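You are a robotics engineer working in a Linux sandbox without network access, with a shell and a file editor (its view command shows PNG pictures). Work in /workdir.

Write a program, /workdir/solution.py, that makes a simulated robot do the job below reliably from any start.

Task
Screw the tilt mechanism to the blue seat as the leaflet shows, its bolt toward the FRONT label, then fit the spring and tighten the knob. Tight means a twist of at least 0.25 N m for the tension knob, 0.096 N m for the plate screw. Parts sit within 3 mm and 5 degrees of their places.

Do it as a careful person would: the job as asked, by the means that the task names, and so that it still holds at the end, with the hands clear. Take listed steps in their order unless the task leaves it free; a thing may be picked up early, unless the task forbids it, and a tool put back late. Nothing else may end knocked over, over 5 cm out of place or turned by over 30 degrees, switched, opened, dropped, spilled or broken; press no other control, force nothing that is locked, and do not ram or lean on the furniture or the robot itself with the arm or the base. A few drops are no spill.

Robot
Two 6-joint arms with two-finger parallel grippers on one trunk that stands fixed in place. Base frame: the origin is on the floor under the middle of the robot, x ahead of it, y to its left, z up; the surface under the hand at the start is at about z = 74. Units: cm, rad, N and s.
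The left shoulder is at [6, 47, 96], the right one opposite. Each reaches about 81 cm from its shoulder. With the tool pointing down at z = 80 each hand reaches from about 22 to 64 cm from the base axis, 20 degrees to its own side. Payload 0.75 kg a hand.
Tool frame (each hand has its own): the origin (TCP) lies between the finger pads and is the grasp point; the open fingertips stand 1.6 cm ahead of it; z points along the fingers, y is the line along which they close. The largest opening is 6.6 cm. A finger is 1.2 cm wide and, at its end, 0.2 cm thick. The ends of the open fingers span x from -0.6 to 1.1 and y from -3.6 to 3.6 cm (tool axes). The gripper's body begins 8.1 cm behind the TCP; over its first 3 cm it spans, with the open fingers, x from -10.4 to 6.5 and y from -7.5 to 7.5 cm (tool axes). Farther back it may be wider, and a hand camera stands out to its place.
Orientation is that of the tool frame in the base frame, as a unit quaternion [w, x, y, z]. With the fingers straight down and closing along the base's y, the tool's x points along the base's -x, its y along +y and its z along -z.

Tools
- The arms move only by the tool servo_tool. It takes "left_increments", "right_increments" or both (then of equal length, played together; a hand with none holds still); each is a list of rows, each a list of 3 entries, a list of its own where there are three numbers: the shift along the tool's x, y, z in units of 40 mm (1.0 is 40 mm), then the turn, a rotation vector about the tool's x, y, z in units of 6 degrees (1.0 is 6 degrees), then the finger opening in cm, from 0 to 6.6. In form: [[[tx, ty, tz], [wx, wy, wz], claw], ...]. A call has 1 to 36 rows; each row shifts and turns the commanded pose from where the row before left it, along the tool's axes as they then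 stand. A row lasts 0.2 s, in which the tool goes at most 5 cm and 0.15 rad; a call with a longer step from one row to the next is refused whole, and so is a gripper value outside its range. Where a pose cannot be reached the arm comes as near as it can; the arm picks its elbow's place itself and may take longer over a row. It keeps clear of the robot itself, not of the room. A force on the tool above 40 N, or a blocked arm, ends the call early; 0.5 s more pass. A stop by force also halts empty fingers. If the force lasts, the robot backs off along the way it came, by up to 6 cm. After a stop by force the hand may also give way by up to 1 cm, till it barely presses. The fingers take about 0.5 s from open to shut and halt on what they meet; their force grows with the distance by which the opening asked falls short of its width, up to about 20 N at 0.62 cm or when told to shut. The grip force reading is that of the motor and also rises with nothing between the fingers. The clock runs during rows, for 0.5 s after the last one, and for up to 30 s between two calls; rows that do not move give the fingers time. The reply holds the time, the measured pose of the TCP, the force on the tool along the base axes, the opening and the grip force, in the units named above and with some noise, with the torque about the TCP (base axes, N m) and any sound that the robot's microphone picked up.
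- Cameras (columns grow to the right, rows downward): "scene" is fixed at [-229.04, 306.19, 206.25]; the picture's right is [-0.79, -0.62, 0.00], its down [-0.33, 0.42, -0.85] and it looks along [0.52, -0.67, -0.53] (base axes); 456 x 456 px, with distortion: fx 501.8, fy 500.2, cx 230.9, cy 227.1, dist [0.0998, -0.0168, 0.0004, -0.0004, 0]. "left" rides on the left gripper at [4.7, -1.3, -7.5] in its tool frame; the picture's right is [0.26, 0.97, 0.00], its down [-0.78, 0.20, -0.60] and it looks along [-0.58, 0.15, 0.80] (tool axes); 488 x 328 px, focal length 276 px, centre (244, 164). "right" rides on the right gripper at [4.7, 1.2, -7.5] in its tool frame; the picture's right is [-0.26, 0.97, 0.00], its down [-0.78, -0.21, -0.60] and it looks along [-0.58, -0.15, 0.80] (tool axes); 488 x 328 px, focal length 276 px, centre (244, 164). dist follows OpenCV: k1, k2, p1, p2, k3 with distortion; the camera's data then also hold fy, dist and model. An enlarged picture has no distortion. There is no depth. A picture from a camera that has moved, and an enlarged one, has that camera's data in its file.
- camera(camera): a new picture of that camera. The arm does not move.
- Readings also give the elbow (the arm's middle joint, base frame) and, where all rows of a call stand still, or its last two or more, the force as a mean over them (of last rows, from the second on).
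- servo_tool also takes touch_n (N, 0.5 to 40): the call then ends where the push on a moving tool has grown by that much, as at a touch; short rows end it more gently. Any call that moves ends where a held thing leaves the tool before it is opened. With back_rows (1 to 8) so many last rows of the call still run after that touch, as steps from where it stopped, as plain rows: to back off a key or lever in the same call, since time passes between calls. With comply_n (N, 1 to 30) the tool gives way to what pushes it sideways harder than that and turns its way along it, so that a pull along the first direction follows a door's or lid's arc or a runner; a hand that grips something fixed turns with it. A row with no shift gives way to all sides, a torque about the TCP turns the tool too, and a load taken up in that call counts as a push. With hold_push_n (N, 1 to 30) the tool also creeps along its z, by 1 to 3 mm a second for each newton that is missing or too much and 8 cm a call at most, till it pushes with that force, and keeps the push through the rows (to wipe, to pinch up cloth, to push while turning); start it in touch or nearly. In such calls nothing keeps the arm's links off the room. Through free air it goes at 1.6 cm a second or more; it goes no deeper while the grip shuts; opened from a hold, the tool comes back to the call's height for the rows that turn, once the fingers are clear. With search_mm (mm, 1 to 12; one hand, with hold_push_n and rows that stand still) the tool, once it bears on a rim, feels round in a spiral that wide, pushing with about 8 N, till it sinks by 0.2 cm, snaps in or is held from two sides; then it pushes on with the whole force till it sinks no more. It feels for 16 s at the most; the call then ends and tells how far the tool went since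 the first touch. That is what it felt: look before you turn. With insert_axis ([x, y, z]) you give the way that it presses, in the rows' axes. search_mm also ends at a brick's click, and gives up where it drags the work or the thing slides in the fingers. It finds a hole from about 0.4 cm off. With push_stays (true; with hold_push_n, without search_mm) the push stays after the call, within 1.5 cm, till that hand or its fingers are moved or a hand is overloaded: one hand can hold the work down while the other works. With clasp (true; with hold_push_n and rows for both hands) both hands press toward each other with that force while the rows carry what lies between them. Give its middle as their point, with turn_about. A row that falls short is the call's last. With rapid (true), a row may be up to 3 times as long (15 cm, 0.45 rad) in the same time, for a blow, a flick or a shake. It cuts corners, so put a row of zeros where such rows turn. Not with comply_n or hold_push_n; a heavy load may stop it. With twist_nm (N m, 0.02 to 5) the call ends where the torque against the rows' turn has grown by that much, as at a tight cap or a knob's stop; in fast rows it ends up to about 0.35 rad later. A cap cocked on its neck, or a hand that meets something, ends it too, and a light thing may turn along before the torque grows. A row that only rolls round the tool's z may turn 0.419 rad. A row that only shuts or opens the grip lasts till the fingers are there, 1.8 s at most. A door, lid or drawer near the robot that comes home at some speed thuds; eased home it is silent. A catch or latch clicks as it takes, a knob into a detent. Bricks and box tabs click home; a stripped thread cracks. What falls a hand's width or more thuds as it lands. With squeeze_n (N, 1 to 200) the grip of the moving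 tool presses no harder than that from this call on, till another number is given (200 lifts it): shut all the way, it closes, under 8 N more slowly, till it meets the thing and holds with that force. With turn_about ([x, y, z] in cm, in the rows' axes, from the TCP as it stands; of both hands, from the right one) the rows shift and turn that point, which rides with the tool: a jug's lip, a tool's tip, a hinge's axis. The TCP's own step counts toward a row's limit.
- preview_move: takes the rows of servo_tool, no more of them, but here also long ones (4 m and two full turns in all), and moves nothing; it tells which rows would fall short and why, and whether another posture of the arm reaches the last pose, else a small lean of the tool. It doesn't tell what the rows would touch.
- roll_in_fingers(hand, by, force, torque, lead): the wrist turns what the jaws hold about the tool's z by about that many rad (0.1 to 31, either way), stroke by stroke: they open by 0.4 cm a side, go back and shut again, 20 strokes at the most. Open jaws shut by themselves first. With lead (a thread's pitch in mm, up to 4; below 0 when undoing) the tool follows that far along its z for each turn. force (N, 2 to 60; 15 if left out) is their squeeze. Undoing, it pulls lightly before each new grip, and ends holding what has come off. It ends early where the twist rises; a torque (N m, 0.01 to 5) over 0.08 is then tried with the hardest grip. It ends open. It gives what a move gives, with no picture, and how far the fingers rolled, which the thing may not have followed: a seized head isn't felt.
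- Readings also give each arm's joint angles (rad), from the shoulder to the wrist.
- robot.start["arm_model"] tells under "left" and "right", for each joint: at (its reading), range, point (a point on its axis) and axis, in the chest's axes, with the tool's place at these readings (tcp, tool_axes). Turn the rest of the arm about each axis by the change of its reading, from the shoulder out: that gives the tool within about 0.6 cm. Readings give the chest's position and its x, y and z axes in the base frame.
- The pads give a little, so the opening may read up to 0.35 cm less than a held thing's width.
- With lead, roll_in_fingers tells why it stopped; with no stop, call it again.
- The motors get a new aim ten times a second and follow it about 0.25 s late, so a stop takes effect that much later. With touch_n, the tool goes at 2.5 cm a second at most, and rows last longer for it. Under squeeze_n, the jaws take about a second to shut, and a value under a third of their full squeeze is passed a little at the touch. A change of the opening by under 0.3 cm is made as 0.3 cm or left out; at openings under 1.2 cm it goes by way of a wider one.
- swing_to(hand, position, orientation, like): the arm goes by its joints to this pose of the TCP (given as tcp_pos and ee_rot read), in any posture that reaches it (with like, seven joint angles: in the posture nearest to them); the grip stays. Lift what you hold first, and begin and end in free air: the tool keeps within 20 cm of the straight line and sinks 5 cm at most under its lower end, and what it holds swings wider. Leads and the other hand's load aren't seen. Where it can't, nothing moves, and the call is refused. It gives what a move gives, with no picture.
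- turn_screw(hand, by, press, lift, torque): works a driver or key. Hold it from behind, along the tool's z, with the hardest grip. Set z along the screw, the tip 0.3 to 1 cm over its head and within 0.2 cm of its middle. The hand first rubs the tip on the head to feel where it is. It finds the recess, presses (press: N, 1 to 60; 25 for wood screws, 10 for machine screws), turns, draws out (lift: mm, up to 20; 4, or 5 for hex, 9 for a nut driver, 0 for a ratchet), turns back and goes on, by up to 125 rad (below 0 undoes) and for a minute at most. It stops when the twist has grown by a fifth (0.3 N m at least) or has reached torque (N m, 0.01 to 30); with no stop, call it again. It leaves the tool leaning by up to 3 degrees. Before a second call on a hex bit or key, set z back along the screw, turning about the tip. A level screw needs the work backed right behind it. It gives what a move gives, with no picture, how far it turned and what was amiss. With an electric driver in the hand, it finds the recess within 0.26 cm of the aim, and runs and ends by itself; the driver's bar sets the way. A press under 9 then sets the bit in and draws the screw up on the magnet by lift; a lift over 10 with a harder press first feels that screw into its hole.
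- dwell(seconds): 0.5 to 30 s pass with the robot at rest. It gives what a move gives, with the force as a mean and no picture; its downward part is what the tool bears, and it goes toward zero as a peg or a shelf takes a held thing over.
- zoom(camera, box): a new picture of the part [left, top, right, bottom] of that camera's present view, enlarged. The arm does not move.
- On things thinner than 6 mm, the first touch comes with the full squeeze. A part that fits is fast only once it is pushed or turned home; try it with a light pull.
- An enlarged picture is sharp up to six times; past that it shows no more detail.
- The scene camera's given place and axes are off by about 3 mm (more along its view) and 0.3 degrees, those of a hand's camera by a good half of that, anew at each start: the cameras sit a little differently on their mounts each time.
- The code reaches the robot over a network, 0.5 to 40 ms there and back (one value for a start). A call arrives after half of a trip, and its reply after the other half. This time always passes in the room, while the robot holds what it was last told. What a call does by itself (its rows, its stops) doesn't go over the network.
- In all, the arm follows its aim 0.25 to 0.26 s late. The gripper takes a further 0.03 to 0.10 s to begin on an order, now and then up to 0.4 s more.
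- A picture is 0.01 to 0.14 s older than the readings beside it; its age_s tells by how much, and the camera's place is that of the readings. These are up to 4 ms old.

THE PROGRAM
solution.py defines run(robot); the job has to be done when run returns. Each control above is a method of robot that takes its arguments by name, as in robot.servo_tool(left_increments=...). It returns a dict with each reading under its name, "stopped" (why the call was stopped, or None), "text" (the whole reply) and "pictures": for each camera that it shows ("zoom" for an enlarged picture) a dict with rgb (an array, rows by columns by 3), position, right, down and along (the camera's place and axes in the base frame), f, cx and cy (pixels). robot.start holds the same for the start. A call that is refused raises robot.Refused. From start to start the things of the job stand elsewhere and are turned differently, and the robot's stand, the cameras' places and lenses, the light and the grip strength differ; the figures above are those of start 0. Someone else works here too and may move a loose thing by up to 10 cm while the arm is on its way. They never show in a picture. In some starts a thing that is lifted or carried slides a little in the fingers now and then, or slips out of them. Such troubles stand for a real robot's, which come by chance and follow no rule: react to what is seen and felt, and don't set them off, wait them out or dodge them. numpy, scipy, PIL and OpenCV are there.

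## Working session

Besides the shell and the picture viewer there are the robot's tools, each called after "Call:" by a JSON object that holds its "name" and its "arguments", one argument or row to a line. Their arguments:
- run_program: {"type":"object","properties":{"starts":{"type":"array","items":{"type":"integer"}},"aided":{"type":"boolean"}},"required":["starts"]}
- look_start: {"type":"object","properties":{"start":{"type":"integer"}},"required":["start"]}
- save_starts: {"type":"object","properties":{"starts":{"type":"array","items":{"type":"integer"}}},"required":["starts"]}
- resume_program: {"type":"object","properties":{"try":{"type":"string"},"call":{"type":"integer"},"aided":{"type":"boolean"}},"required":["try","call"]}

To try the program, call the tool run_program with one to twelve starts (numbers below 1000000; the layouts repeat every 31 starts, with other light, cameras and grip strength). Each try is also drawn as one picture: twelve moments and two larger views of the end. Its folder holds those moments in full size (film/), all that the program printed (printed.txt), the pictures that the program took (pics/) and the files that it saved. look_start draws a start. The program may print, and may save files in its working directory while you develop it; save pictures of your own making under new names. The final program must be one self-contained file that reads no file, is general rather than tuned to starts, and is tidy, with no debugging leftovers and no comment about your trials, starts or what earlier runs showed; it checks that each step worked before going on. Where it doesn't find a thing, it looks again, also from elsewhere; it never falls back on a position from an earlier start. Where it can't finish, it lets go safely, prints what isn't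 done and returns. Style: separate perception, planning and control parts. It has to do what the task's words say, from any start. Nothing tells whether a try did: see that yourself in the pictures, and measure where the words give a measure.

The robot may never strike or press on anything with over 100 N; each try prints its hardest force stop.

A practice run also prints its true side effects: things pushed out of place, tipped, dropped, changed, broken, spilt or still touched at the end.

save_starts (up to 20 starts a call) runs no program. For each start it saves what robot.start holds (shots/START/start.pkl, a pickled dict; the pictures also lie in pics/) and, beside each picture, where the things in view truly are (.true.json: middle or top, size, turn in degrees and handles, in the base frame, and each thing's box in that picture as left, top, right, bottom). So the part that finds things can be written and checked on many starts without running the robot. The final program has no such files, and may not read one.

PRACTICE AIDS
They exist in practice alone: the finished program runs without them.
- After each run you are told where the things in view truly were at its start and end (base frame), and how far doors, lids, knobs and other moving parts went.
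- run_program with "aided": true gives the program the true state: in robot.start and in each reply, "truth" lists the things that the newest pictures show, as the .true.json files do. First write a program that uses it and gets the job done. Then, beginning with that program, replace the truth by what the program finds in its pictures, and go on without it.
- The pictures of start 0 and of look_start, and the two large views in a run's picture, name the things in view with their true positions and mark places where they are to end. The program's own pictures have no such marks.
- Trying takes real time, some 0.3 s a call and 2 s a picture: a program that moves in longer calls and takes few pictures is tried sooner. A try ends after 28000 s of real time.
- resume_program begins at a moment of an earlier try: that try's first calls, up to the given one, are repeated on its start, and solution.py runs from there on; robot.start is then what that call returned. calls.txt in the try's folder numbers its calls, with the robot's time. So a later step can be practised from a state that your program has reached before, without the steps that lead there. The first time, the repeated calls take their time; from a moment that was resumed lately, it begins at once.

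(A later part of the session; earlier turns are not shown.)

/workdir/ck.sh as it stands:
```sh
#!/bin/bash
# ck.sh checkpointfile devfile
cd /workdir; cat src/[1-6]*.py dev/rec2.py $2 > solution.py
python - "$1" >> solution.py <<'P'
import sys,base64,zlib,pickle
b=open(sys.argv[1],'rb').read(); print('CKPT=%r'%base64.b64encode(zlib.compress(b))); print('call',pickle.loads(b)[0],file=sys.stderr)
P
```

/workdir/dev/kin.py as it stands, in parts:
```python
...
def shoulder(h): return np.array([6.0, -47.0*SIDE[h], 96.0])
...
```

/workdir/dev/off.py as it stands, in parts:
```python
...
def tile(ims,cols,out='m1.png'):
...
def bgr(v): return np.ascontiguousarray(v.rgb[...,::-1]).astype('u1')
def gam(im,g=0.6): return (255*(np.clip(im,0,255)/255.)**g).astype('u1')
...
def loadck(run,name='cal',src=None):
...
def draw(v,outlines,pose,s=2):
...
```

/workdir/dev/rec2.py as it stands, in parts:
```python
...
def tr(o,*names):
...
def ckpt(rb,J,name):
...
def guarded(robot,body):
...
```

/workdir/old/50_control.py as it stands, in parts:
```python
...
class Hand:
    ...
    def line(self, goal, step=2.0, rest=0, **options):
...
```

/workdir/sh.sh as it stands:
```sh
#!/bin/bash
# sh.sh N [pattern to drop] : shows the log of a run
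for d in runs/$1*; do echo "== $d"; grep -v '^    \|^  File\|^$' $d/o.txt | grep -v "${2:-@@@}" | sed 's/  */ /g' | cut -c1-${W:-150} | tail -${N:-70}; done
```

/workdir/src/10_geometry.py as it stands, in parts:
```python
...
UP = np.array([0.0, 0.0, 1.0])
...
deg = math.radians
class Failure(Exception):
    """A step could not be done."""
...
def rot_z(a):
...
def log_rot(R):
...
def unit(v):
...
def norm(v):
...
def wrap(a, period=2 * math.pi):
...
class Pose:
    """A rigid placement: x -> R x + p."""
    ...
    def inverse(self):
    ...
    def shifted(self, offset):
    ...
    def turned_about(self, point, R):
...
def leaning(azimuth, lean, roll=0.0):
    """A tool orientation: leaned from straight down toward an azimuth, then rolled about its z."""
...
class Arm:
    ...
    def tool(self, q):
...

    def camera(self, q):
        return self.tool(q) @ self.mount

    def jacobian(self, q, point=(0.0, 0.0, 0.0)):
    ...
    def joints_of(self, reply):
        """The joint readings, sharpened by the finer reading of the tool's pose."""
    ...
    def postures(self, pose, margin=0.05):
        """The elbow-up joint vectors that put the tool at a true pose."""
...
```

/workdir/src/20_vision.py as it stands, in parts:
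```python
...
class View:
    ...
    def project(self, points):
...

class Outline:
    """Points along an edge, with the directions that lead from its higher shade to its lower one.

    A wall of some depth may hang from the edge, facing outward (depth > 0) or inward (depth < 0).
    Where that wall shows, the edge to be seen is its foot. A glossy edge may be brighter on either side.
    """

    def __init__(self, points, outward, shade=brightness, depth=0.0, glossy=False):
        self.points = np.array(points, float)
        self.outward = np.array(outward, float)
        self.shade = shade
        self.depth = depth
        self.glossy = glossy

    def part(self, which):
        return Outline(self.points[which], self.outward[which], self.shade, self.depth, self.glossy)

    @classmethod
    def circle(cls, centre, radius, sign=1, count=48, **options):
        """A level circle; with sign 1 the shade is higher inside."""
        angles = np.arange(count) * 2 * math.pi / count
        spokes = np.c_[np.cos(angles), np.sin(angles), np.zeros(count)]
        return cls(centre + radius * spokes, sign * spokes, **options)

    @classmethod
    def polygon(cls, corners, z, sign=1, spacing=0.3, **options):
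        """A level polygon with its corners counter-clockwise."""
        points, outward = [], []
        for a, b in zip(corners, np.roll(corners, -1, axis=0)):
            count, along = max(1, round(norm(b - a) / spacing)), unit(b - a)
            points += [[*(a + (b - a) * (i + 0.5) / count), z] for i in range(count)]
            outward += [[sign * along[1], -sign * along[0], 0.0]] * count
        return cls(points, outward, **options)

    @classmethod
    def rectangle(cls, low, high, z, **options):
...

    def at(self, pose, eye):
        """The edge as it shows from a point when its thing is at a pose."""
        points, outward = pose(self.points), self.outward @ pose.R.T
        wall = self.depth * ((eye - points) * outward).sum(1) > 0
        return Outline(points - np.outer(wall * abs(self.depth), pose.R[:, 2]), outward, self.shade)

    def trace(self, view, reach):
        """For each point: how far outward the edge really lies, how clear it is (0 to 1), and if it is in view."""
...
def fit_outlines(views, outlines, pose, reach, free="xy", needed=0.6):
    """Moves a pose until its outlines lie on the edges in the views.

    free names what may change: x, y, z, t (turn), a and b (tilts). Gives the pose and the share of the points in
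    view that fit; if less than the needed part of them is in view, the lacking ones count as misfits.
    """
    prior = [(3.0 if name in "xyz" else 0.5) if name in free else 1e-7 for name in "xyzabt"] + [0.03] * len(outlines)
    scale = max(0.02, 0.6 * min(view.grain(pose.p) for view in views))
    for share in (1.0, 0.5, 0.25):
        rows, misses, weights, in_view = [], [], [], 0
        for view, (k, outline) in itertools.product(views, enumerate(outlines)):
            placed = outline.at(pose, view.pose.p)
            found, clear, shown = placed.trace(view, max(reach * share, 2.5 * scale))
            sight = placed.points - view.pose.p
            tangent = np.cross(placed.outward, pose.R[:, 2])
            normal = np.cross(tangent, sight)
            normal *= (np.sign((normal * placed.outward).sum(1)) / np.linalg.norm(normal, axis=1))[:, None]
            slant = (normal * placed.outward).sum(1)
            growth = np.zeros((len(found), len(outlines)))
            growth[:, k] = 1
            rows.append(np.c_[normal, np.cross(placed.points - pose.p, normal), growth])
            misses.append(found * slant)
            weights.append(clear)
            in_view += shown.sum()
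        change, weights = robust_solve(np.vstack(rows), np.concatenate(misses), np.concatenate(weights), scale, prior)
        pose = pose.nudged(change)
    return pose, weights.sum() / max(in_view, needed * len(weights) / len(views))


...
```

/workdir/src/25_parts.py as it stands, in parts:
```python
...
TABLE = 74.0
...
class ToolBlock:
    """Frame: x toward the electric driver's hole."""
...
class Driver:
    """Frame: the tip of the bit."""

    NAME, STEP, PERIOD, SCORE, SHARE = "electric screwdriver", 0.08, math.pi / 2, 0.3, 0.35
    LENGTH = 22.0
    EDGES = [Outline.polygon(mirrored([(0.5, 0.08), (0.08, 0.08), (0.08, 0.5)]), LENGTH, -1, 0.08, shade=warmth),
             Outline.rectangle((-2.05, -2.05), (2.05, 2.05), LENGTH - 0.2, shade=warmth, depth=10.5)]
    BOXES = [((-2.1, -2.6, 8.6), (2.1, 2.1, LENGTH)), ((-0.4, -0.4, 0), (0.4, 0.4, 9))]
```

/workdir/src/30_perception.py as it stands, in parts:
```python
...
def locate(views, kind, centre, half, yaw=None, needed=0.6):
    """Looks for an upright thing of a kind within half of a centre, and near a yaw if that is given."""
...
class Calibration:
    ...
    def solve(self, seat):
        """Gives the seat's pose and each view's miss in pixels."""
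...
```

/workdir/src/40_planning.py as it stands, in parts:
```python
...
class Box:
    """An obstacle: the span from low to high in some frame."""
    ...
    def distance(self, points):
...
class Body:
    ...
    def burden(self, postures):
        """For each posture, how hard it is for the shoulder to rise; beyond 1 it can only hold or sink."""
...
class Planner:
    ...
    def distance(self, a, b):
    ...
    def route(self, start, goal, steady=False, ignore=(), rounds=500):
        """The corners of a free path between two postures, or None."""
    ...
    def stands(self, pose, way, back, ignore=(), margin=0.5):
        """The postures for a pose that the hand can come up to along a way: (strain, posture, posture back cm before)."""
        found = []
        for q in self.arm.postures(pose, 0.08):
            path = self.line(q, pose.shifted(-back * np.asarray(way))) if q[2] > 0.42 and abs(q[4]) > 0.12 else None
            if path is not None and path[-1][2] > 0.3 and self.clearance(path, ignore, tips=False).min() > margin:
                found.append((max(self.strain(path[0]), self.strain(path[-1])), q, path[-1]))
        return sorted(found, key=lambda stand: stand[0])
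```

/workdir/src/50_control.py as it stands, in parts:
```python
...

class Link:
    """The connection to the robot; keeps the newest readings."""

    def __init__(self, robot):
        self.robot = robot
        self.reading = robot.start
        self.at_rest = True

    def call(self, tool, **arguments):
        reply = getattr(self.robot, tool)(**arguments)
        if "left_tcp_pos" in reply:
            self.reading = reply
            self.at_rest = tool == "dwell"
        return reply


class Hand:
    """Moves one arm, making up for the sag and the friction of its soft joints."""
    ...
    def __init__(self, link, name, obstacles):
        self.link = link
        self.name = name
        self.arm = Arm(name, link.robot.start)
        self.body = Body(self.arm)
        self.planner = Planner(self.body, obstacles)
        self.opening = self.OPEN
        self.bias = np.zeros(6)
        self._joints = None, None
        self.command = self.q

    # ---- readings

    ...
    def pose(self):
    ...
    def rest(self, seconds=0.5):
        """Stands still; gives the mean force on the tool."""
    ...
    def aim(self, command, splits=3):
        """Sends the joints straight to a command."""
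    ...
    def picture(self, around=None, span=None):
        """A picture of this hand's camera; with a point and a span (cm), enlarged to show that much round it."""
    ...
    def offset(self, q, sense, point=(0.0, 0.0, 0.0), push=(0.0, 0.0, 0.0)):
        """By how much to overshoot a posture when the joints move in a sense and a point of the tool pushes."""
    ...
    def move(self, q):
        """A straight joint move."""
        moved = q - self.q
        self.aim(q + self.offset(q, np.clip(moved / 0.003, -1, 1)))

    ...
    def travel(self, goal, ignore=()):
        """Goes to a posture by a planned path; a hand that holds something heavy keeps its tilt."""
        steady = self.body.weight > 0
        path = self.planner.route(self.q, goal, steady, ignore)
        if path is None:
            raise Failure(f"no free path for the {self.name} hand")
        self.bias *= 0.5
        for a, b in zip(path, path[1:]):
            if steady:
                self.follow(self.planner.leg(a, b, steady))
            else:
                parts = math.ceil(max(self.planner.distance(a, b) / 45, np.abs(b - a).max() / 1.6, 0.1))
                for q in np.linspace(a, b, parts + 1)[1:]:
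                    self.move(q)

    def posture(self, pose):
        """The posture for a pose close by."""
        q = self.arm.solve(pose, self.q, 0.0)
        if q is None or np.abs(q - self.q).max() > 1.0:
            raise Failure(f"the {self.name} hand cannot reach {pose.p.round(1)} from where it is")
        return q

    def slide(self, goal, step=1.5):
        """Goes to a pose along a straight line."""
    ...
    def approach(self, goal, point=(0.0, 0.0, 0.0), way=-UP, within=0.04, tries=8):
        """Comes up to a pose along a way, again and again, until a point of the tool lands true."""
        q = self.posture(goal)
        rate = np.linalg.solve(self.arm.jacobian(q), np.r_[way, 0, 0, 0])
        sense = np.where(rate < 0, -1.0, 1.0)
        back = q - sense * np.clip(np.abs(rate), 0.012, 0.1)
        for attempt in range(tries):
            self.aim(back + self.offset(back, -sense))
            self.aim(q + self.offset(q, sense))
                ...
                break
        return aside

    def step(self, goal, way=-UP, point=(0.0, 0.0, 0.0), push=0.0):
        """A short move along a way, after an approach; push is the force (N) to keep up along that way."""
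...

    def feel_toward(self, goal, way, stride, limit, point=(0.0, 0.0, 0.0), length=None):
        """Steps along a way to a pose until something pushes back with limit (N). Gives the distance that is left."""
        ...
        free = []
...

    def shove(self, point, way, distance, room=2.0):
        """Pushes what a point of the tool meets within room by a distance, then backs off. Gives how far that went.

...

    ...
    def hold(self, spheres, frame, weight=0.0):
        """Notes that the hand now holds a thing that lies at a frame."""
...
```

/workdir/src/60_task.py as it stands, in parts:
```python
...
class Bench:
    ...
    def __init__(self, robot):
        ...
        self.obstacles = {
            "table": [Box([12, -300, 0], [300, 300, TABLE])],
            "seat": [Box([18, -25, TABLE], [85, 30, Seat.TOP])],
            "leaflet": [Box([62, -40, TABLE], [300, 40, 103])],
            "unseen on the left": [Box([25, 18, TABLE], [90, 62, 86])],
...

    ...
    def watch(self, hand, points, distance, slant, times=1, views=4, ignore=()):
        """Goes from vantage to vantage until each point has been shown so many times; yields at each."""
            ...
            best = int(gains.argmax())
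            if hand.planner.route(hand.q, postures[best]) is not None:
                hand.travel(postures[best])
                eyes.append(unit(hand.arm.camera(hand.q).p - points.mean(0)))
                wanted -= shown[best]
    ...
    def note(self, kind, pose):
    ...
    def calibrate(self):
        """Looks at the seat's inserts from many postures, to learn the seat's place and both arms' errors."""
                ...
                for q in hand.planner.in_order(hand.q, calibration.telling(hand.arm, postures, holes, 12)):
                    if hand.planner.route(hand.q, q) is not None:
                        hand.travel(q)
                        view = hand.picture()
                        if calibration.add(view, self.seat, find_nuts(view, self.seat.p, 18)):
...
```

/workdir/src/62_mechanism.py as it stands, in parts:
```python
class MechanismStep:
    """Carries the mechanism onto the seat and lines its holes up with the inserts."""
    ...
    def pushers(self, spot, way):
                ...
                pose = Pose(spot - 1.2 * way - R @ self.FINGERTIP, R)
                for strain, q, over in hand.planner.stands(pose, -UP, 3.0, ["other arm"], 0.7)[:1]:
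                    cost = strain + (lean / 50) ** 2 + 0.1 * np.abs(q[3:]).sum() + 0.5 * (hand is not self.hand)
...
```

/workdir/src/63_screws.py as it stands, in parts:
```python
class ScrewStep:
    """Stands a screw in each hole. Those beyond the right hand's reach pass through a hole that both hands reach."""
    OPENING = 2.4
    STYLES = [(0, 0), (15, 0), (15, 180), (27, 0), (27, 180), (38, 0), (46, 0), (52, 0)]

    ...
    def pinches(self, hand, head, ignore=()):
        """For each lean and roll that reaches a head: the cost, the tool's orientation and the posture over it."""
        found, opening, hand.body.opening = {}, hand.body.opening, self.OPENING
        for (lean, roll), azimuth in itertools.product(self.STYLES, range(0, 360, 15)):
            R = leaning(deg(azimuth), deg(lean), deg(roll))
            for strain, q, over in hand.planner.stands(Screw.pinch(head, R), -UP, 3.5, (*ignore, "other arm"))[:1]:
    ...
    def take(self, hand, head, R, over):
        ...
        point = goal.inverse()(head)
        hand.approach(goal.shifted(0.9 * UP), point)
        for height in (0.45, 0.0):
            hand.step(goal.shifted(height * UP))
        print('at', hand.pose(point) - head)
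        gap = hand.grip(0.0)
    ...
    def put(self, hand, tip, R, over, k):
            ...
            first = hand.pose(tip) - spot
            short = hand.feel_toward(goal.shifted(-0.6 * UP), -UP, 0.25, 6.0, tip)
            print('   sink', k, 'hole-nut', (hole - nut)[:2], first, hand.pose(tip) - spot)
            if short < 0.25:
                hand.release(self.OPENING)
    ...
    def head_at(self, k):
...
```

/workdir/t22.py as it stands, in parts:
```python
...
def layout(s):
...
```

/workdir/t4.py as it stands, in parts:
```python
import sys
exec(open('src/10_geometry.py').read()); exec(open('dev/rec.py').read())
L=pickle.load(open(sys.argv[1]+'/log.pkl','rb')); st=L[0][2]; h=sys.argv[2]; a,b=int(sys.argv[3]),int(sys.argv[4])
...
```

```bash
cd /workdir && python - <<'P'
import re
def sub(f,a,b,n=1):
    s=open(f).read(); assert a in s,(f,a); open(f,'w').write(s.replace(a,b,n))
sub('src/60_task.py','''            "table": [Box([12, -300, 0], [300, 300, TABLE])],
''','''            "table": [Box([12, -300, 0], [300, 300, TABLE])],
            "wall": [Box([-50, -300, 0], [300, -61, 300])],
''')
sub('src/60_task.py','''            if hand.planner.route(hand.q, postures[best]) is not None:
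                hand.travel(postures[best])
''','''            if hand.visit(postures[best]):
''')
sub('src/60_task.py','''                    if hand.planner.route(hand.q, q) is not None:
                        hand.travel(q)
''','''                    if hand.visit(q):
''')
sub('src/50_control.py','''class Link:''','''class NoPath(Failure):
    """No free way leads to a posture."""


class Link:''')
sub('src/50_control.py','''            raise Failure(f"no free path for the {self.name} hand")''','''            raise NoPath(f"no free path for the {self.name} hand")''')
sub('src/50_control.py','''    def posture(self, pose):''','''    def visit(self, goal):
        """Tries to travel to a posture that is not essential; after a bump the arm goes back. Tells if it got there."""
        try:
            self.travel(goal)
        except NoPath:
            return False
        except Bumped:
            self.move(self.origin)
            return False
        return True

    def posture(self, pose):''')
sub('src/50_control.py','''        moved = q - self.q
        self.aim(q + self.offset(q, np.clip(moved / 0.003, -1, 1)))''','''        self.origin = self.q
        self.aim(q + self.offset(q, np.clip((q - self.q) / 0.003, -1, 1)))''')
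sub('src/50_control.py','''        self.command = self.q

    # ---- readings''','''        self.lag = np.zeros(6)
        self.command = self.origin = self.q

    # ---- readings''')
sub('src/50_control.py','''                break
        return aside
''','''                break
        self.lag = self.command - q
        return aside

    def advance(self, goal, point=(0.0, 0.0, 0.0), press=0.0):
        """Goes on after an approach, with the joints trailing as they did there. A point of the tool may press down (N)."""
        q = self.posture(goal)
        self.aim(q + self.lag - press * self.arm.jacobian(q, point)[2] / self.STIFFNESS)
        return (self.pose(point) - goal(point))[2]
''')
s=open('src/50_control.py').read()
a=s.index('    def feel_toward'); b=s.index('    def shove'); open('src/50_control.py','w').write(s[:a]+s[b:])
sub('src/40_planning.py','for q in self.arm.postures(pose, 0.08):','for q in self.arm.postures(pose, 0.04):')
sub('src/63_screws.py','(46, 0), (52, 0)]','(46, 0), (52, 0), (56, 0)]\n    AZIMUTHS = (0, 10, -10, 25, -25, 45, -45, 70, -70, 100, -100, 135, -135, 180)')
sub('src/63_screws.py','''        for (lean, roll), azimuth in itertools.product(self.STYLES, range(0, 360, 15)):
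            R = leaning(deg(azimuth), deg(lean), deg(roll))''','''        for (lean, roll), azimuth in itertools.product(self.STYLES, self.AZIMUTHS):
            R = leaning(hand.arm.bearing(head) + deg(azimuth), deg(lean), deg(roll))''')
sub('src/10_geometry.py','''    def camera(self, q):''','''    def bearing(self, point):
        """The azimuth in which a point lies from the shoulder."""
        return math.atan2(point[1] - self.shoulder[1], point[0] - self.shoulder[0])

    def camera(self, q):''')
sub('src/63_screws.py','''        hand.approach(goal.shifted(0.9 * UP), point)
        for height in (0.45, 0.0):
            hand.step(goal.shifted(height * UP))
''','''        hand.approach(goal.shifted(0.8 * UP), point)
        hand.advance(goal)
''')
sub('src/63_screws.py','''            short = hand.feel_toward(goal.shifted(-0.6 * UP), -UP, 0.25, 6.0, tip)
            print('   sink', k, 'hole-nut', (hole - nut)[:2], first, hand.pose(tip) - spot)
            if short < 0.25:''','''            sunk = all(hand.advance(goal.shifted(-depth * UP), tip) < 0.25 for depth in (0.2, 0.62))
            print('   sink', k, sunk, 'hole-nut', (hole - nut)[:2], first, hand.pose(tip) - spot)
            if sunk:''')
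P
cat > t32.py <<'P'
exec(open('t22.py').read().split("if __name__")[0])
for s in (1,3,19,29,25,8,22):
    B,g=layout(s); B.obstacles.pop('unseen on the left'); B.obstacles.pop('unseen on the right'); B.note(Mechanism,B.seat); S=ScrewStep(B)
    print(s,B.seat.p[:2])
    for h in (B.left,B.right):
        print('  ',h.name,[('%.0f'%norm((S.head_at(k)-h.arm.shoulder)[:2]),min(((round(c[0],1),st) for st,c in S.pinches(h,S.head_at(k)).items()),default=None)) for k in range(4)])
P
python t32.py
```

```text
1 [60.9  6.3]
   left [('81', None), ('70', (np.float64(1.2), (38, 0))), ('56', (np.float64(0.1), (0, 0))), ('69', (np.float64(1.1), (38, 0)))]
   right [('75', (np.float64(2.8), (52, 0))), ('89', None), ('80', None), ('64', (np.float64(0.4), (27, 0)))]
3 [56.9  4.7]
   left [('79', None), ('66', (np.float64(0.7), (27, 0))), ('54', (np.float64(0.1), (0, 0))), ('68', (np.float64(0.8), (38, 0)))]
   right [('71', (np.float64(1.6), (46, 0))), ('85', None), ('76', (np.float64(3.6), (56, 0))), ('60', (np.float64(0.2), (15, 0)))]
19 [57.7  4.4]
   left [('80', None), ('66', (np.float64(0.6), (27, 0))), ('54', (np.float64(0.1), (0, 0))), ('70', (np.float64(1.3), (38, 0)))]
   right [('73', (np.float64(2.2), (46, 0))), ('85', None), ('75', (np.float64(2.7), (52, 0))), ('61', (np.float64(0.2), (15, 0)))]
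29 [57.8  6.2]
   left [('78', None), ('66', (np.float64(0.7), (27, 0))), ('54', (np.float64(0.1), (0, 0))), ('68', (np.float64(0.8), (38, 0)))]
   right [('73', (np.float64(2.1), (46, 0))), ('87', None), ('77', None), ('62', (np.float64(0.2), (15, 0)))]
25 [57.1  0.2]
   left [('82', None), ('69', (np.float64(1.0), (38, 0))), ('57', (np.float64(0.2), (0, 0))), ('72', (np.float64(1.7), (46, 0)))]
   right [('69', (np.float64(1.2), (38, 0))), ('82', None), ('72', (np.float64(1.8), (46, 0))), ('57', (np.float64(0.2), (0, 0)))]
8 [41.3 -1.5]
   left [('73', None), ('58', (np.float64(0.2), (15, 0))), ('47', (np.float64(0.1), (0, 0))), ('65', (np.float64(0.4), (27, 0)))]
   right [('55', (np.float64(0.1), (0, 0))), ('70', None), ('63', (np.float64(0.4), (27, 0))), ('45', (np.float64(0.1), (0, 0)))]
22 [42.8 -1.5]
   left [('74', None), ('60', (np.float64(0.2), (15, 0))), ('48', (np.float64(0.1), (0, 0))), ('65', (np.float64(0.4), (27, 0)))]
   right [('55', (np.float64(0.1), (0, 0))), ('71', None), ('64', (np.float64(0.4), (27, 0))), ('46', (np.float64(0.1), (0, 0)))]
```

```bash
cd /workdir && python - <<'P'
def sub(f,a,b,n=1):
    s=open(f).read(); assert a in s,(f,a); open(f,'w').write(s.replace(a,b,n))
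sub('src/25_parts.py','''((-0.4, -0.4, 0), (0.4, 0.4, 9))]
''','''((-0.4, -0.4, 0), (0.4, 0.4, 9))]
    SPHERES = [(0, 0, z, 2.6) for z in (12.5, 16, 19.8)] + [(0, 0, 10, 2.2)] + [(0, 0, z, 0.5) for z in (0.5, 2, 3.5, 5, 6.5)]
    WEIGHT, WIDTH = 3.5, 4.16

    @staticmethod
    def grip(height, face, lean=deg(76)):
        """A grip from the side with the camera on top, from where it sees the bit."""
        return Pose(height * UP, leaning(face * math.pi / 2, lean, math.pi))
''')
sub('src/50_control.py','steady = self.body.weight > 0','steady = self.body.weight > 5')
P
cat > src/64_driver.py <<'P'


class DriverStep:
    """Drives the screws home with the electric driver, and puts that back."""

    LOW, HIGH = 14.6, 18.8

    def __init__(self, bench):
        self.bench = bench
        self.hand = None
        self.grip = None

    def find(self):
        """Finds the driver in either hole of the tool block."""
        bench = self.bench
        for _ in range(3):
            block = bench.places[ToolBlock]
            ends = [block, block @ Pose(R=rot_z(math.pi))]
            tops = np.array([end(ToolBlock.HOLE + Driver.LENGTH * UP) for end in ends])
            views = [bench.right.picture() for _ in bench.watch(bench.right, tops, (14, 24), (0, deg(50)), 2, 3, [Driver.NAME])]
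            for end in ends if views else ():
                pose = locate(views, Driver, end(ToolBlock.HOLE), 2.0)
                print('driver', pose and (pose.p - end(ToolBlock.HOLE), wrap(pose.yaw - end.yaw, math.pi / 2)))
                if pose is not None:
                    bench.note(ToolBlock, end)
                    return bench.note(Driver, Pose(pose.p, rot_z(end.yaw + wrap(pose.yaw - end.yaw, math.pi / 2))))
            bench.find(bench.right, ToolBlock, [block.p], 12)
        raise Failure("the electric screwdriver was not found")

    def plan_take(self):
        """The grip, the driver's pose that it turns it to, and the posture before it."""
        hand, place, options = self.bench.right, self.bench.places[Driver], []
        for face, twist in itertools.product(range(4), (0, 7, -7, 14, -14)):
            grip, turned = Driver.grip(self.LOW, face), place @ Pose(R=rot_z(deg(twist)))
            goal = turned @ grip
            for strain, q, before in hand.planner.stands(goal, goal.R[:, 2], 6.0, [Driver.NAME]):
                lift = hand.planner.line(q, goal.shifted(8.5 * UP))
                if lift is not None:
                    options.append((max(strain, hand.planner.strain(lift[-1])) + abs(twist) / 14, grip, turned, before))
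        if not options:
            raise Failure("no grip reaches the electric screwdriver")
        print([round(o[0], 1) for o in options])
        return min(options, key=lambda option: option[0])[1:]

    def take(self):
        bench, hand = self.bench, self.bench.right
        grip, place, before = self.plan_take()
        hand.grip(Hand.OPEN)
        hand.travel(before)
        goal = place @ grip
        hand.slide(goal.shifted(-1.5 * goal.R[:, 2]))
        hand.approach(goal, way=goal.R[:, 2], within=0.08, tries=3)
        print('gap', hand.grip(0.0), hand.q, hand.pose.p - goal.p)
        self.hand, self.grip = hand, Pose(place.p, place.R).inverse() @ hand.pose
        hand.hold(Driver.SPHERES, place, Driver.WEIGHT)
        del bench.obstacles[Driver.NAME]
        hand.slide(hand.pose.shifted(8.5 * UP), 1.0)
        print('lifted', hand.pose.p - goal.p, hand.q, hand.body.burden(hand.q))

    def stand(self, hand, grip, head):
        """The best way to stand the driver on a head: (cost, the driver's pose, the posture over it), or None."""
        options = []
        for azimuth in (8, -8, 16, -16, 26, -26, 40, -40, 60, -60, 85, -85):
            aim = grip.R[:, 2]
            place = Pose(head, rot_z(hand.arm.bearing(head) + deg(azimuth) - math.atan2(aim[1], aim[0])))
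            for strain, q, over in hand.planner.stands(place @ grip, -UP, 3.0, ["other arm"]):
                options.append((strain + hand.planner.distance(over, hand.q) / 100, place, over))
        return min(options, key=lambda option: option[0], default=None)
P
cat > dev/e34.py <<'P'
def st_take(rb,J):
    D=J.D=DriverStep(J); D.find(); D.take()
def stages(rb,J): return (('cal',lambda:print(J.calibrate().round(2),J.seat.p)),('mech',lambda:MechanismStep(J).run()),('right',J.survey_tools),('screws',lambda:ScrewStep(J).run()),('take',lambda:st_take(rb,J)))
def upto(rb,J):
    done=J.__dict__.setdefault('done',[])
    for name,f in stages(rb,J):
        if name not in done:
            f(); done.append(name); ckpt(rb,J,name)
P
cat dev/e34.py - > dev/e36.py <<'P'
def body(rb,J):
    upto(rb,J); D=J.D; h=D.hand; tip=D.grip.inverse().p; o=J.left
    h.picture(); h.picture(h.pose(tip),5); tr(rb.log[-1][2],'electric')
    for k in range(4):
        s=D.stand(h,D.grip,J.heads[k]); print(k,J.heads[k],s and (s[0],s[2],h.body.burden(s[2])))
        if s is None: continue
        if not h.visit(s[2]): print('no path'); continue
        print('a',h.approach((s[1]@D.grip).shifted(0.6*UP),tip),h.pose(tip)-J.heads[k]); h.picture(h.pose(tip),4)
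        h.slide(h.pose.shifted(3*UP)); print(h.pose(tip)-J.heads[k])
    h.picture()
def run(robot): guarded(robot,body)
P
cat >> dev/rec2.py <<'P'
_restore=restore
def restore(rb,blob=None):
    J=_restore(rb,blob); J.obstacles['wall']=[Box([-50,-300,0],[300,-61,300])]
    for h in (J.left,J.right): h.__dict__.setdefault('lag',np.zeros(6)); h.__dict__.setdefault('origin',h.command)
    return J
P
./ck.sh runs/064_start0/screws.ck dev/e36.py
```

```text
call 554
```

Call:
{"name": "resume_program", "arguments": {
  "try": "064_start0",
  "call": 554,
  "aided": true
}}

```text
start 0: the program ran to its end; ended at 672 s after 58 calls; force stops 0; side effects: ty drivers power is still touched; picture: runs/066_start0/film.png
truly, at the start (base frame, cm): blue typist seat middle [47.0, 3.5, 76.9], turned -90.0 degrees; tilt mechanism middle [47.9, 42.5, 78.9], turned -103.0 degrees; tension knob middle [41.6, -31.6, 76.4], turned -64.0 degrees; plate screw middle [33.4, -34.1, 76.2], turned -84.0 degrees; electric cross screwdriver middle [53.2, -35.9, 89.9], turned -114.0 degrees; way bar (green end pushed in: it drives in; red: o middle [52.7, -35.7, 84.8], slid to 0.5 (shut -0.5, open 0.5); cross screwdriver middle [56.6, -28.3, 84.1], turned -114.0 degrees; screw block middle [32.9, -28.9, 75.0], turned -84.0 degrees; tool block middle [54.9, -32.0, 77.5], turned -114.0 degrees
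truly, at the end (base frame, cm): blue typist seat middle [47.0, 3.5, 76.9], turned -90.0 degrees; tilt mechanism middle [52.3, 3.4, 84.7], turned -90.0 degrees; tension knob middle [41.6, -31.6, 76.4], turned -64.0 degrees; plate screw middle [54.6, 13.9, 80.1], turned -19.0 degrees; electric cross screwdriver middle [54.6, 14.1, 98.3], turned -47.0 degrees; way bar (green end pushed in: it drives in; red: o middle [54.2, 13.7, 93.2], slid to 0.5 (shut -0.5, open 0.5); electric cross screwdriver shaft middle [54.5, 13.9, 87.9], turned to -0.0 degrees (shut 0.0, open 360.0); leaflet middle [79.0, -4.1, 87.3], turned -93.0 degrees; cross screwdriver middle [56.6, -28.3, 84.1], turned -114.0 degrees
truly, parts that move: way bar (green end pushed in: it drives in; red: o slides from -5 (shut) to 5 (open) mm: 5 at the start, 5 to 5 on the way, 5 at the end; electric cross screwdriver shaft turns from 0 (shut) to 360 (open) degrees: -0 at the start, -0 to -0 on the way, -0 at the end
```

```bash
cd /workdir && W=200 ./sh.sh 066; python - <<'P'
exec(open('dev/off.py').read())
J,V,L=loadck('runs/066_start0','screws','runs/064_start0')
print(list(V))
tile([gam(bgr(V[k]),0.7) for k in V],3,'m1.png')
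P
```

```text
== runs/066_start0
#564 driver None
#564 driver (array([-0.117, -0.049, -0. ]), 0.003770057802078952)
#564 [np.float64(0.0), np.float64(0.0), np.float64(0.5), np.float64(0.6), np.float64(0.5), np.float64(0.5), np.float64(1.2), np.float64(1.8), np.float64(1.0), np.float64(1.0), np.float64(0.5), np.floa
#573 gap 4.16 [ 0.566 0.497 2.09 -2.006 1.081 -0.468] [0.051 0.056 0.019]
#574 lifted [0.097 0.2 8.51 ] [ 0.567 0.27 2.068 -1.86 0.992 -0.742] [0.661]
#575 checkpoint take call 575 t 629.9 cpu 3
#577 electric cross screwdr [53.2, -35.7, 98.4] yaw -113.0 tilt 0 
#577 electric cross screwdr [53.3, -35.7, 88.0] yaw None tilt None -0.0
#577 0 [54.544 -6.124 81.1 ] (np.float64(0.2922858273087142), array([ 0.812, 0.501, 1.634, -2.216, 0.513, -0.736]), array([0.88]))
#585 a 0.04234280829528329 [-0.006 -0.042 0.561]
#588 [-0.098 0.108 3.548]
#588 1 [54.338 14.874 81.1 ] (np.float64(2.995732673800706), array([ 0.946, 1.097, 0.508, -0.726, 0.314, -2.359]), array([1.154]))
#607 a 0.11437371428293991 [-0.111 0.026 0.477]
#610 [-0.327 -0.366 1.065]
#610 2 [39.279 14.689 81.1 ] (np.float64(0.4445190708891866), array([ 1.229, 0.765, 1.153, -1.665, 0.626, -1.264]), array([1.018]))
#610 no path
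#610 3 [39.546 -6.269 81.1 ] (np.float64(0.5212800627586947), array([ 1.235, 0.815, 1.059, -1.284, 1.784, -1.154]), array([0.897]))
#610 no path
#612 real 65 s, 59 calls
[557, 560, 564, 576, 577, 587, 609, 612]
```

View /workdir/m1.png

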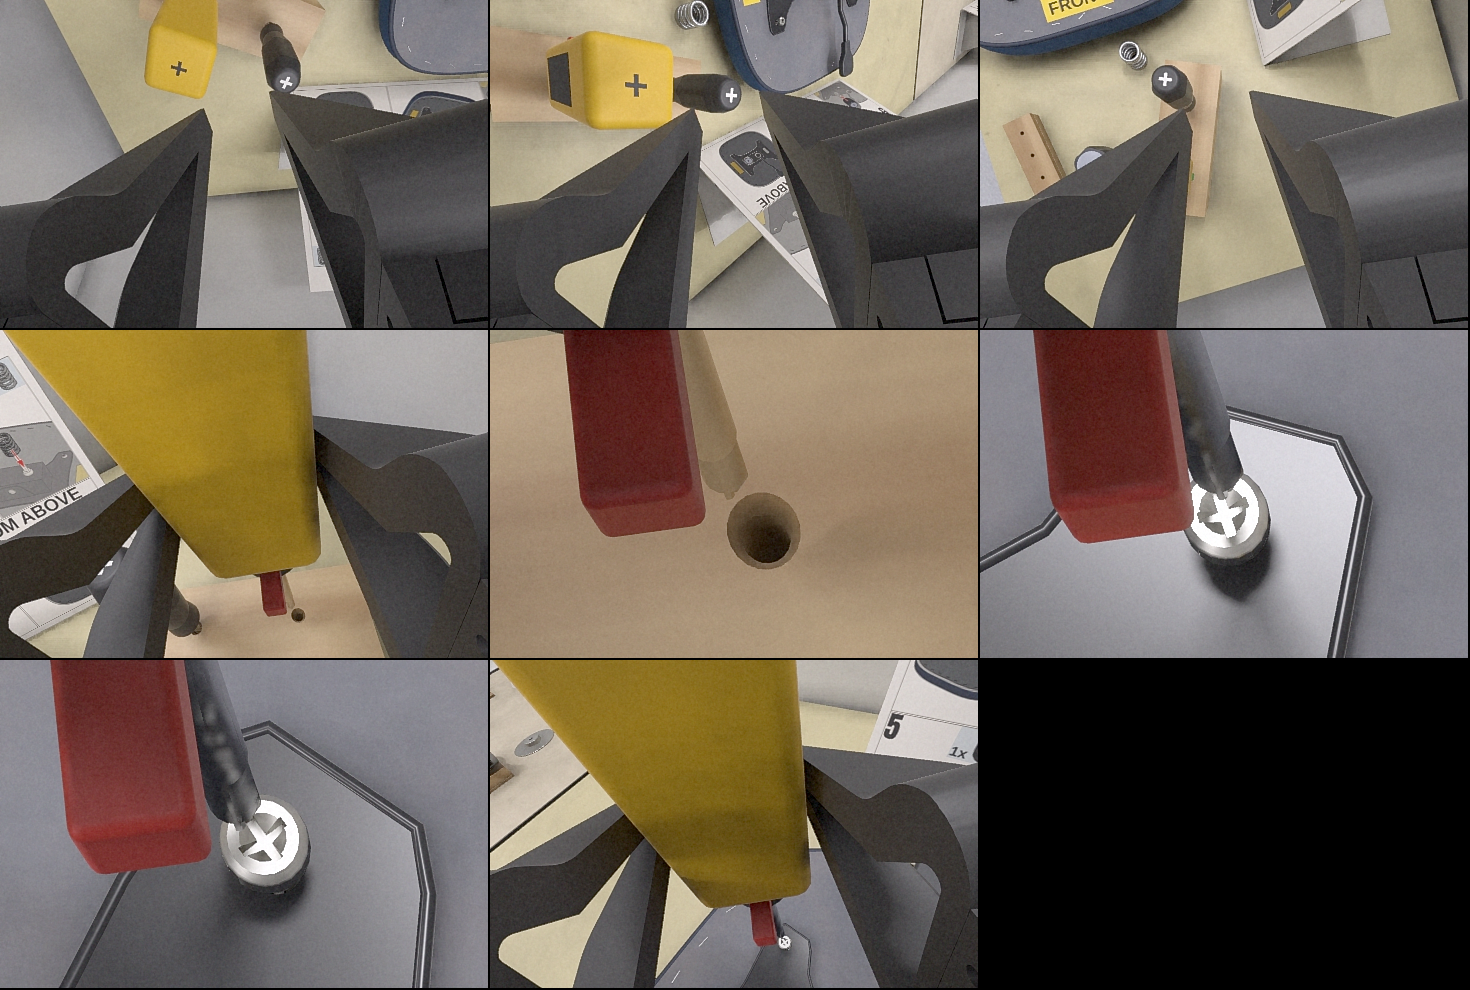

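```bash
cd /workdir && cat dev/e34.py - > dev/e37.py <<'P'
def body(rb,J):
    upto(rb,J); D=J.D; h=D.hand; tip=D.grip.inverse().p
    def trial(tag):
        q=h.q.copy(); b=h.body.burden(q)[0]; t=q.copy(); t[1]-=0.04; h.move(t); a=q[1]-h.q[1]; F=h.rest(); c=q[1]-h.q[1]
        t=q.copy(); t[1]-=0.12; h.move(t); d=q[1]-h.q[1]
        print(tag,'burden %.3f rose %.3f %.3f %.3f'%(b,a,c,d),F,q); h.move(q)
    h.slide(h.pose.shifted(16*UP),3)
    for r in (62,66,68,70,72,74,76):
        az=deg(55); P=Pose(h.arm.shoulder+[r*math.cos(az),r*math.sin(az),0]+[0,0,10],leaning(az-deg(15),deg(76),math.pi))
        q=h.arm.solve(P,h.q)
        if q is None: print('no',r); continue
        h.move(q); trial(r)
    q0=h.q.copy()
    for turn in (30,50,70,90):
        P=h.arm.tool(q0); w=P([0,0,-h.arm.hand]); q=h.arm.solve(P.turned_about(w,rot_z(-deg(turn))),h.q); h.move(q); trial(turn)
def run(robot): guarded(robot,body)
P
./ck.sh runs/066_start0/take.ck dev/e37.py
```

```text
call 575
```

Call:
{"name": "resume_program", "arguments": {
  "try": "066_start0",
  "call": 575
}}

```text
start 0: the program ran to its end; ended at 654 s after 25 calls; force stops 0; side effects: ty drivers power is still touched; picture: runs/067_start0/film.png
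truly, at the start (base frame, cm): blue typist seat middle [47.0, 3.5, 76.9], turned -90.0 degrees; tilt mechanism middle [47.9, 42.5, 78.9], turned -103.0 degrees; tension knob middle [41.6, -31.6, 76.4], turned -64.0 degrees; plate screw middle [33.4, -34.1, 76.2], turned -84.0 degrees; electric cross screwdriver middle [53.2, -35.9, 89.9], turned -114.0 degrees; way bar (green end pushed in: it drives in; red: o middle [52.7, -35.7, 84.8], slid to 0.5 (shut -0.5, open 0.5); cross screwdriver middle [56.6, -28.3, 84.1], turned -114.0 degrees; screw block middle [32.9, -28.9, 75.0], turned -84.0 degrees; tool block middle [54.9, -32.0, 77.5], turned -114.0 degrees
truly, at the end (base frame, cm): blue typist seat middle [47.0, 3.5, 76.9], turned -90.0 degrees; tilt mechanism middle [52.3, 3.4, 84.7], turned -90.0 degrees; tension knob middle [41.6, -31.6, 76.4], turned -64.0 degrees; plate screw middle [54.6, 13.9, 80.1], turned -19.0 degrees; electric cross screwdriver middle [47.5, 11.1, 107.3], turned -51.0 degrees; way bar (green end pushed in: it drives in; red: o middle [47.1, 10.9, 102.3], slid to 0.5 (shut -0.5, open 0.5); electric cross screwdriver shaft middle [47.5, 11.3, 97.0], turned to -0.0 degrees (shut 0.0, open 360.0); leaflet middle [79.0, -4.1, 87.3], turned -93.0 degrees
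truly, parts that move: way bar (green end pushed in: it drives in; red: o slides from -5 (shut) to 5 (open) mm: 5 at the start, 5 to 5 on the way, 5 at the end; electric cross screwdriver shaft turns from 0 (shut) to 360 (open) degrees: -0 at the start, -0 to -0 on the way, -0 at the end
Bumped('right hand: stopped (right hand): the arm was blocked; the commanded pose is now the measured one')
```

```bash
cd /workdir && W=200 ./sh.sh 067
```

```text
== runs/067_start0
#580 62 burden 0.831 rose 0.041 0.041 0.120 [ 1.56 2.94 -3.89] [ 1.075 0.345 1.618 -1.911 0.419 -1.079]
#585 66 burden 0.908 rose 0.038 0.039 0.120 [ 1.85 2.93 -4.35] [ 1.056 0.47 1.417 -1.733 0.387 -1.271]
#590 68 burden 0.947 rose 0.040 0.041 0.121 [ 1.72 2.69 -4.57] [ 1.056 0.537 1.3 -1.597 0.382 -1.419]
#595 70 burden 0.986 rose 0.042 0.042 0.121 [ 2.1 3.82 -4.35] [ 1.05 0.613 1.173 -1.47 0.384 -1.55 ]
#600 Traceback (most recent call last):
<run_path>.Bumped: right hand: stopped (right hand): the arm was blocked; the commanded pose is now the measured one
#600 real 19 s, 26 calls
```

```bash
cd /workdir && python - <<'P'
exec(open('dev/off.py').read())
J,V,L=loadck('runs/067_start0','take','runs/066_start0')
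h=J.right
for i in range(594,601):
    n,kw,o=L[i]; q=h.arm.joints_of(o); print(i,n,o['t'],q,np.array(kw.get('like',[0]))[1:2],h.body.burden(q),o['stopped'])
P
```

```text
594 dwell 648.4 [ 1.051  0.571  1.169 -1.466  0.384 -1.555] [] [0.972] None
595 swing_to 649.2 [ 1.051  0.492  1.173 -1.468  0.384 -1.557] [0.444] [0.939] None
596 swing_to 650.1 [ 1.05   0.612  1.171 -1.481  0.385 -1.539] [0.601] [0.987] None
597 swing_to 651.0 [ 1.045  0.692  1.03  -1.297  0.389 -1.737] [0.682] [1.025] None
598 swing_to 651.8 [ 1.045  0.687  1.026 -1.297  0.389 -1.737] [0.6] [1.024] None
599 dwell 652.9 [ 1.046  0.686  1.026 -1.297  0.391 -1.737] [] [1.023] None
600 swing_to 654.0 [ 1.045  0.685  1.031 -1.29   0.384 -1.744] [0.522] [1.023] stopped (right hand): the arm was blocked; the commanded pose is now the measured one
```

```bash
cd /workdir && python - <<'P'
exec(open('dev/off.py').read())
J,V,L=loadck('runs/066_start0','take')
D=J.D; tip=D.grip.inverse()
J2,V,L=loadck('runs/066_start0','screws','runs/064_start0')
ims=[]
for k in (577,587,609):
    v=V[k]; F=v.arm.tool(v.q)@tip
    uv=v.project(F.p); print(k,v.f,uv,v.pose.inverse()(F.p),F.inverse()(v.pose.p))
    im=cv2.resize(gam(bgr(v),0.7),None,fx=3,fy=3,interpolation=cv2.INTER_CUBIC)
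    for z in (0,0.5,1,2,4,6):
        p=(v.project(F([0,0,z]))*3).astype(int); cv2.circle(im,tuple(p.tolist()),2,(0,255,0),-1)
    ims.append(im[0:750,480:960])
tile(ims,3)
P
```

```text
577 1434.3 [243.982 163.987] [ 3.511  8.272 19.921] [ 1.261 -6.195 20.92 ]
587 1651.6 [246.679 163.719] [ 3.511  8.272 19.921] [ 1.261 -6.195 20.92 ]
609 1651.9 [244.032 164.844] [ 3.511  8.272 19.921] [ 1.261 -6.195 20.92 ]
```

View /workdir/m1.png

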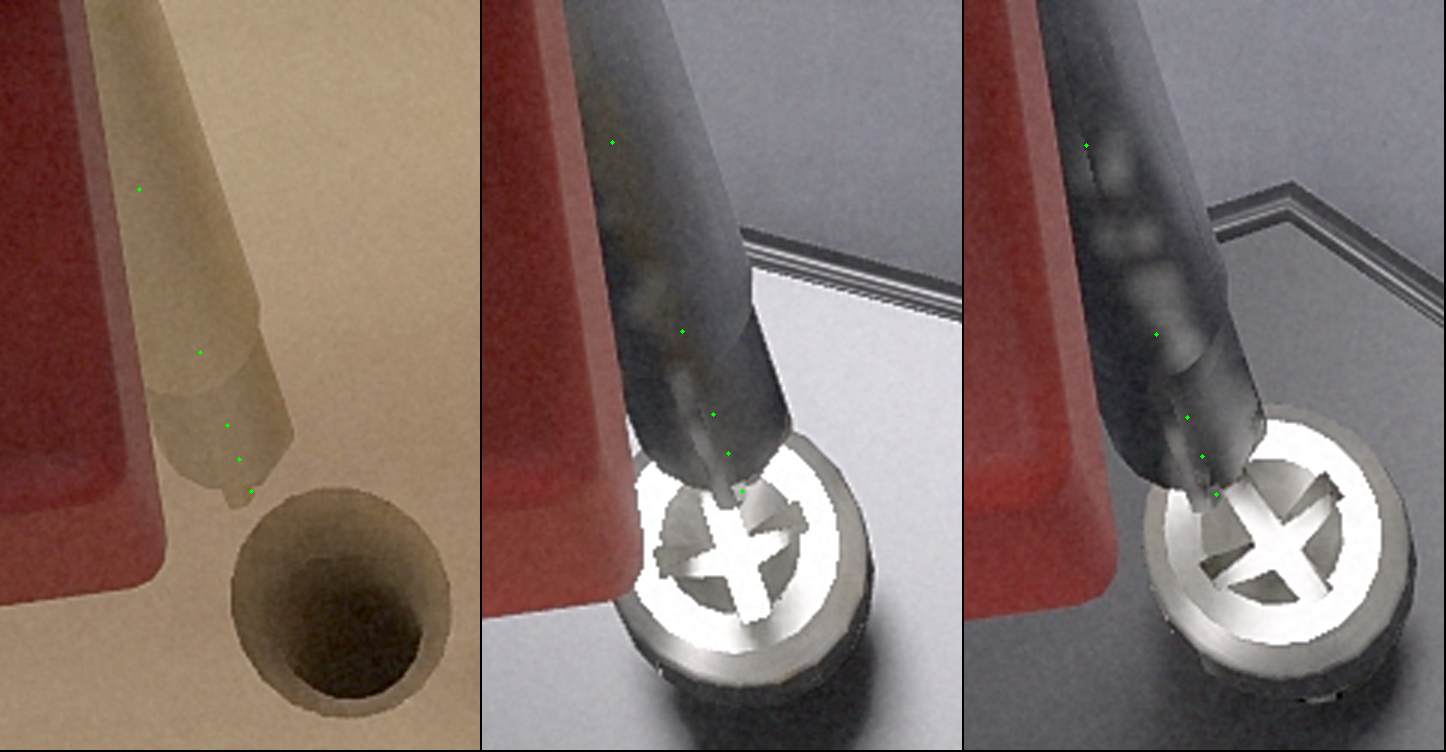

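```bash
cd /workdir && python - <<'P'
def sub(f,a,b,n=1):
    s=open(f).read(); assert a in s,(f,a); open(f,'w').write(s.replace(a,b,n))
f='src/20_vision.py'
sub(f,'''class Outline:''','''def yellowness(rgb):
    """High for the electric driver's body; low for the table and wood, near zero for the rest."""
    return (rgb[..., :2].min(-1) - rgb[..., 2]) / 120


class Outline:''')
sub(f,'''depth=0.0, glossy=False):
        self.points = np.array(points, float)
        self.outward = np.array(outward, float)
''','''depth=0.0, glossy=False, along=None):
        """along is the direction of an edge that is not level."""
        self.points = np.array(points, float)
        self.outward = np.array(outward, float)
        self.along = np.cross(self.outward, UP) if along is None else np.array(along, float)
''')
sub(f,'''    def at(self, pose, eye):''','''    @classmethod
    def flank(cls, a, b, radius, eye, toward, spacing=0.15, **options):
        """One side of a round bar from a to b, as it shows from an eye: the side that faces toward a direction."""
        along = unit(np.subtract(b, a))
        sight = np.cross(along, np.cross(a - eye, along))
        side, sine = unit(np.cross(along, sight)), radius / norm(sight)
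        outward = side * math.copysign(math.sqrt(1 - sine ** 2), side @ toward) - unit(sight) * sine
        points = np.linspace(a, b, round(norm(np.subtract(b, a)) / spacing)) + radius * outward
        return cls(points, [outward] * len(points), along=along, **options)

    def at(self, pose, eye):''')
sub(f,'''outward, self.shade)

    def trace''','''outward, self.shade, along=self.along @ pose.R.T)

    def trace''')
sub(f,'''            tangent = np.cross(placed.outward, pose.R[:, 2])
            normal = np.cross(tangent, sight)
''','''            normal = np.cross(placed.along, sight)
''')
P
cat > t33.py <<'P'
exec(open('dev/off.py').read())
J,V,L=loadck('runs/066_start0','take')
D=J.D; tip=D.grip.inverse()
J2,V,L=loadck('runs/066_start0','screws','runs/064_start0')
def outl(eye,rho,W=2.1,Z=11.2):
    f=np.r_[np.round(unit(eye[:2])),0]; s=np.cross(UP,f); c=W-rho
    return [Outline.flank(c*(f+k*s)+(Z+rho)*UP,c*(f+k*s)+20*UP,rho,eye,k*s,shade=yellowness) for k in(-1,1)]+[Outline.flank(c*(f-s)+(Z+rho)*UP,c*(f+s)+(Z+rho)*UP,rho,eye,f,0.08,shade=yellowness)]
ims=[]
for k in (576,612):
    v=V[k]; F=v.arm.tool(v.q)@tip
    for rho in (0.3,0.4,0.5,0.6,0.7):
        G=F
        for r in (0.6,0.1):
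            O=outl(G.inverse()(v.pose.p),rho); G,sh=fit_outlines([v],O,G,r,'xyzabt',0.3)
        d=F.inverse()@G; print(k,rho,'%.2f'%sh,d.p,np.degrees(log_rot(d.R)),d([0,0,14.6]),(v.project(G.p)-v.project(F.p))*6)
        if rho==0.5: ims.append(draw(v,O,G,2)[:,:740])
tile(ims,2)
P
python t33.py
```

```text
576 0.3 0.57 [-0.862  1.605 -1.392] [4.133 2.241 0.735] [-0.285  0.557 13.159] [-72.972 -84.118]
576 0.4 0.75 [-0.13   0.514 -0.422] [1.232 0.2   0.153] [-0.079  0.2   14.174] [-13.685 -31.113]
576 0.5 0.78 [-0.08   0.402 -0.3  ] [1.125 0.069 0.085] [-0.062  0.116 14.297] [ -9.264 -25.513]
576 0.6 0.67 [-0.807  1.282 -1.008] [3.86  2.161 0.539] [-0.252  0.302 13.548] [-69.499 -69.862]
576 0.7 0.81 [-0.101  0.299 -0.164] [1.243 0.155 0.033] [-0.061 -0.017 14.433] [-10.864 -20.124]
612 0.3 0.75 [-0.144  0.785 -0.693] [1.796 0.209 0.148] [-0.09   0.327 13.9  ] [-15.741 -46.081]
612 0.4 0.76 [-0.147  0.785 -0.664] [2.011 0.233 0.137] [-0.087  0.273 13.927] [-16.248 -46.799]
612 0.5 0.78 [-0.099  0.841 -0.683] [2.379 0.108 0.049] [-0.071  0.235 13.904] [-13.027 -51.321]
612 0.6 0.77 [-0.075  0.845 -0.657] [2.601 0.048 0.003] [-0.063  0.183 13.927] [-11.502 -52.568]
612 0.7 0.76 [-0.132  0.874 -0.643] [ 2.904  0.235 -0.032] [-0.073  0.134 13.938] [-16.455 -54.565]
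```

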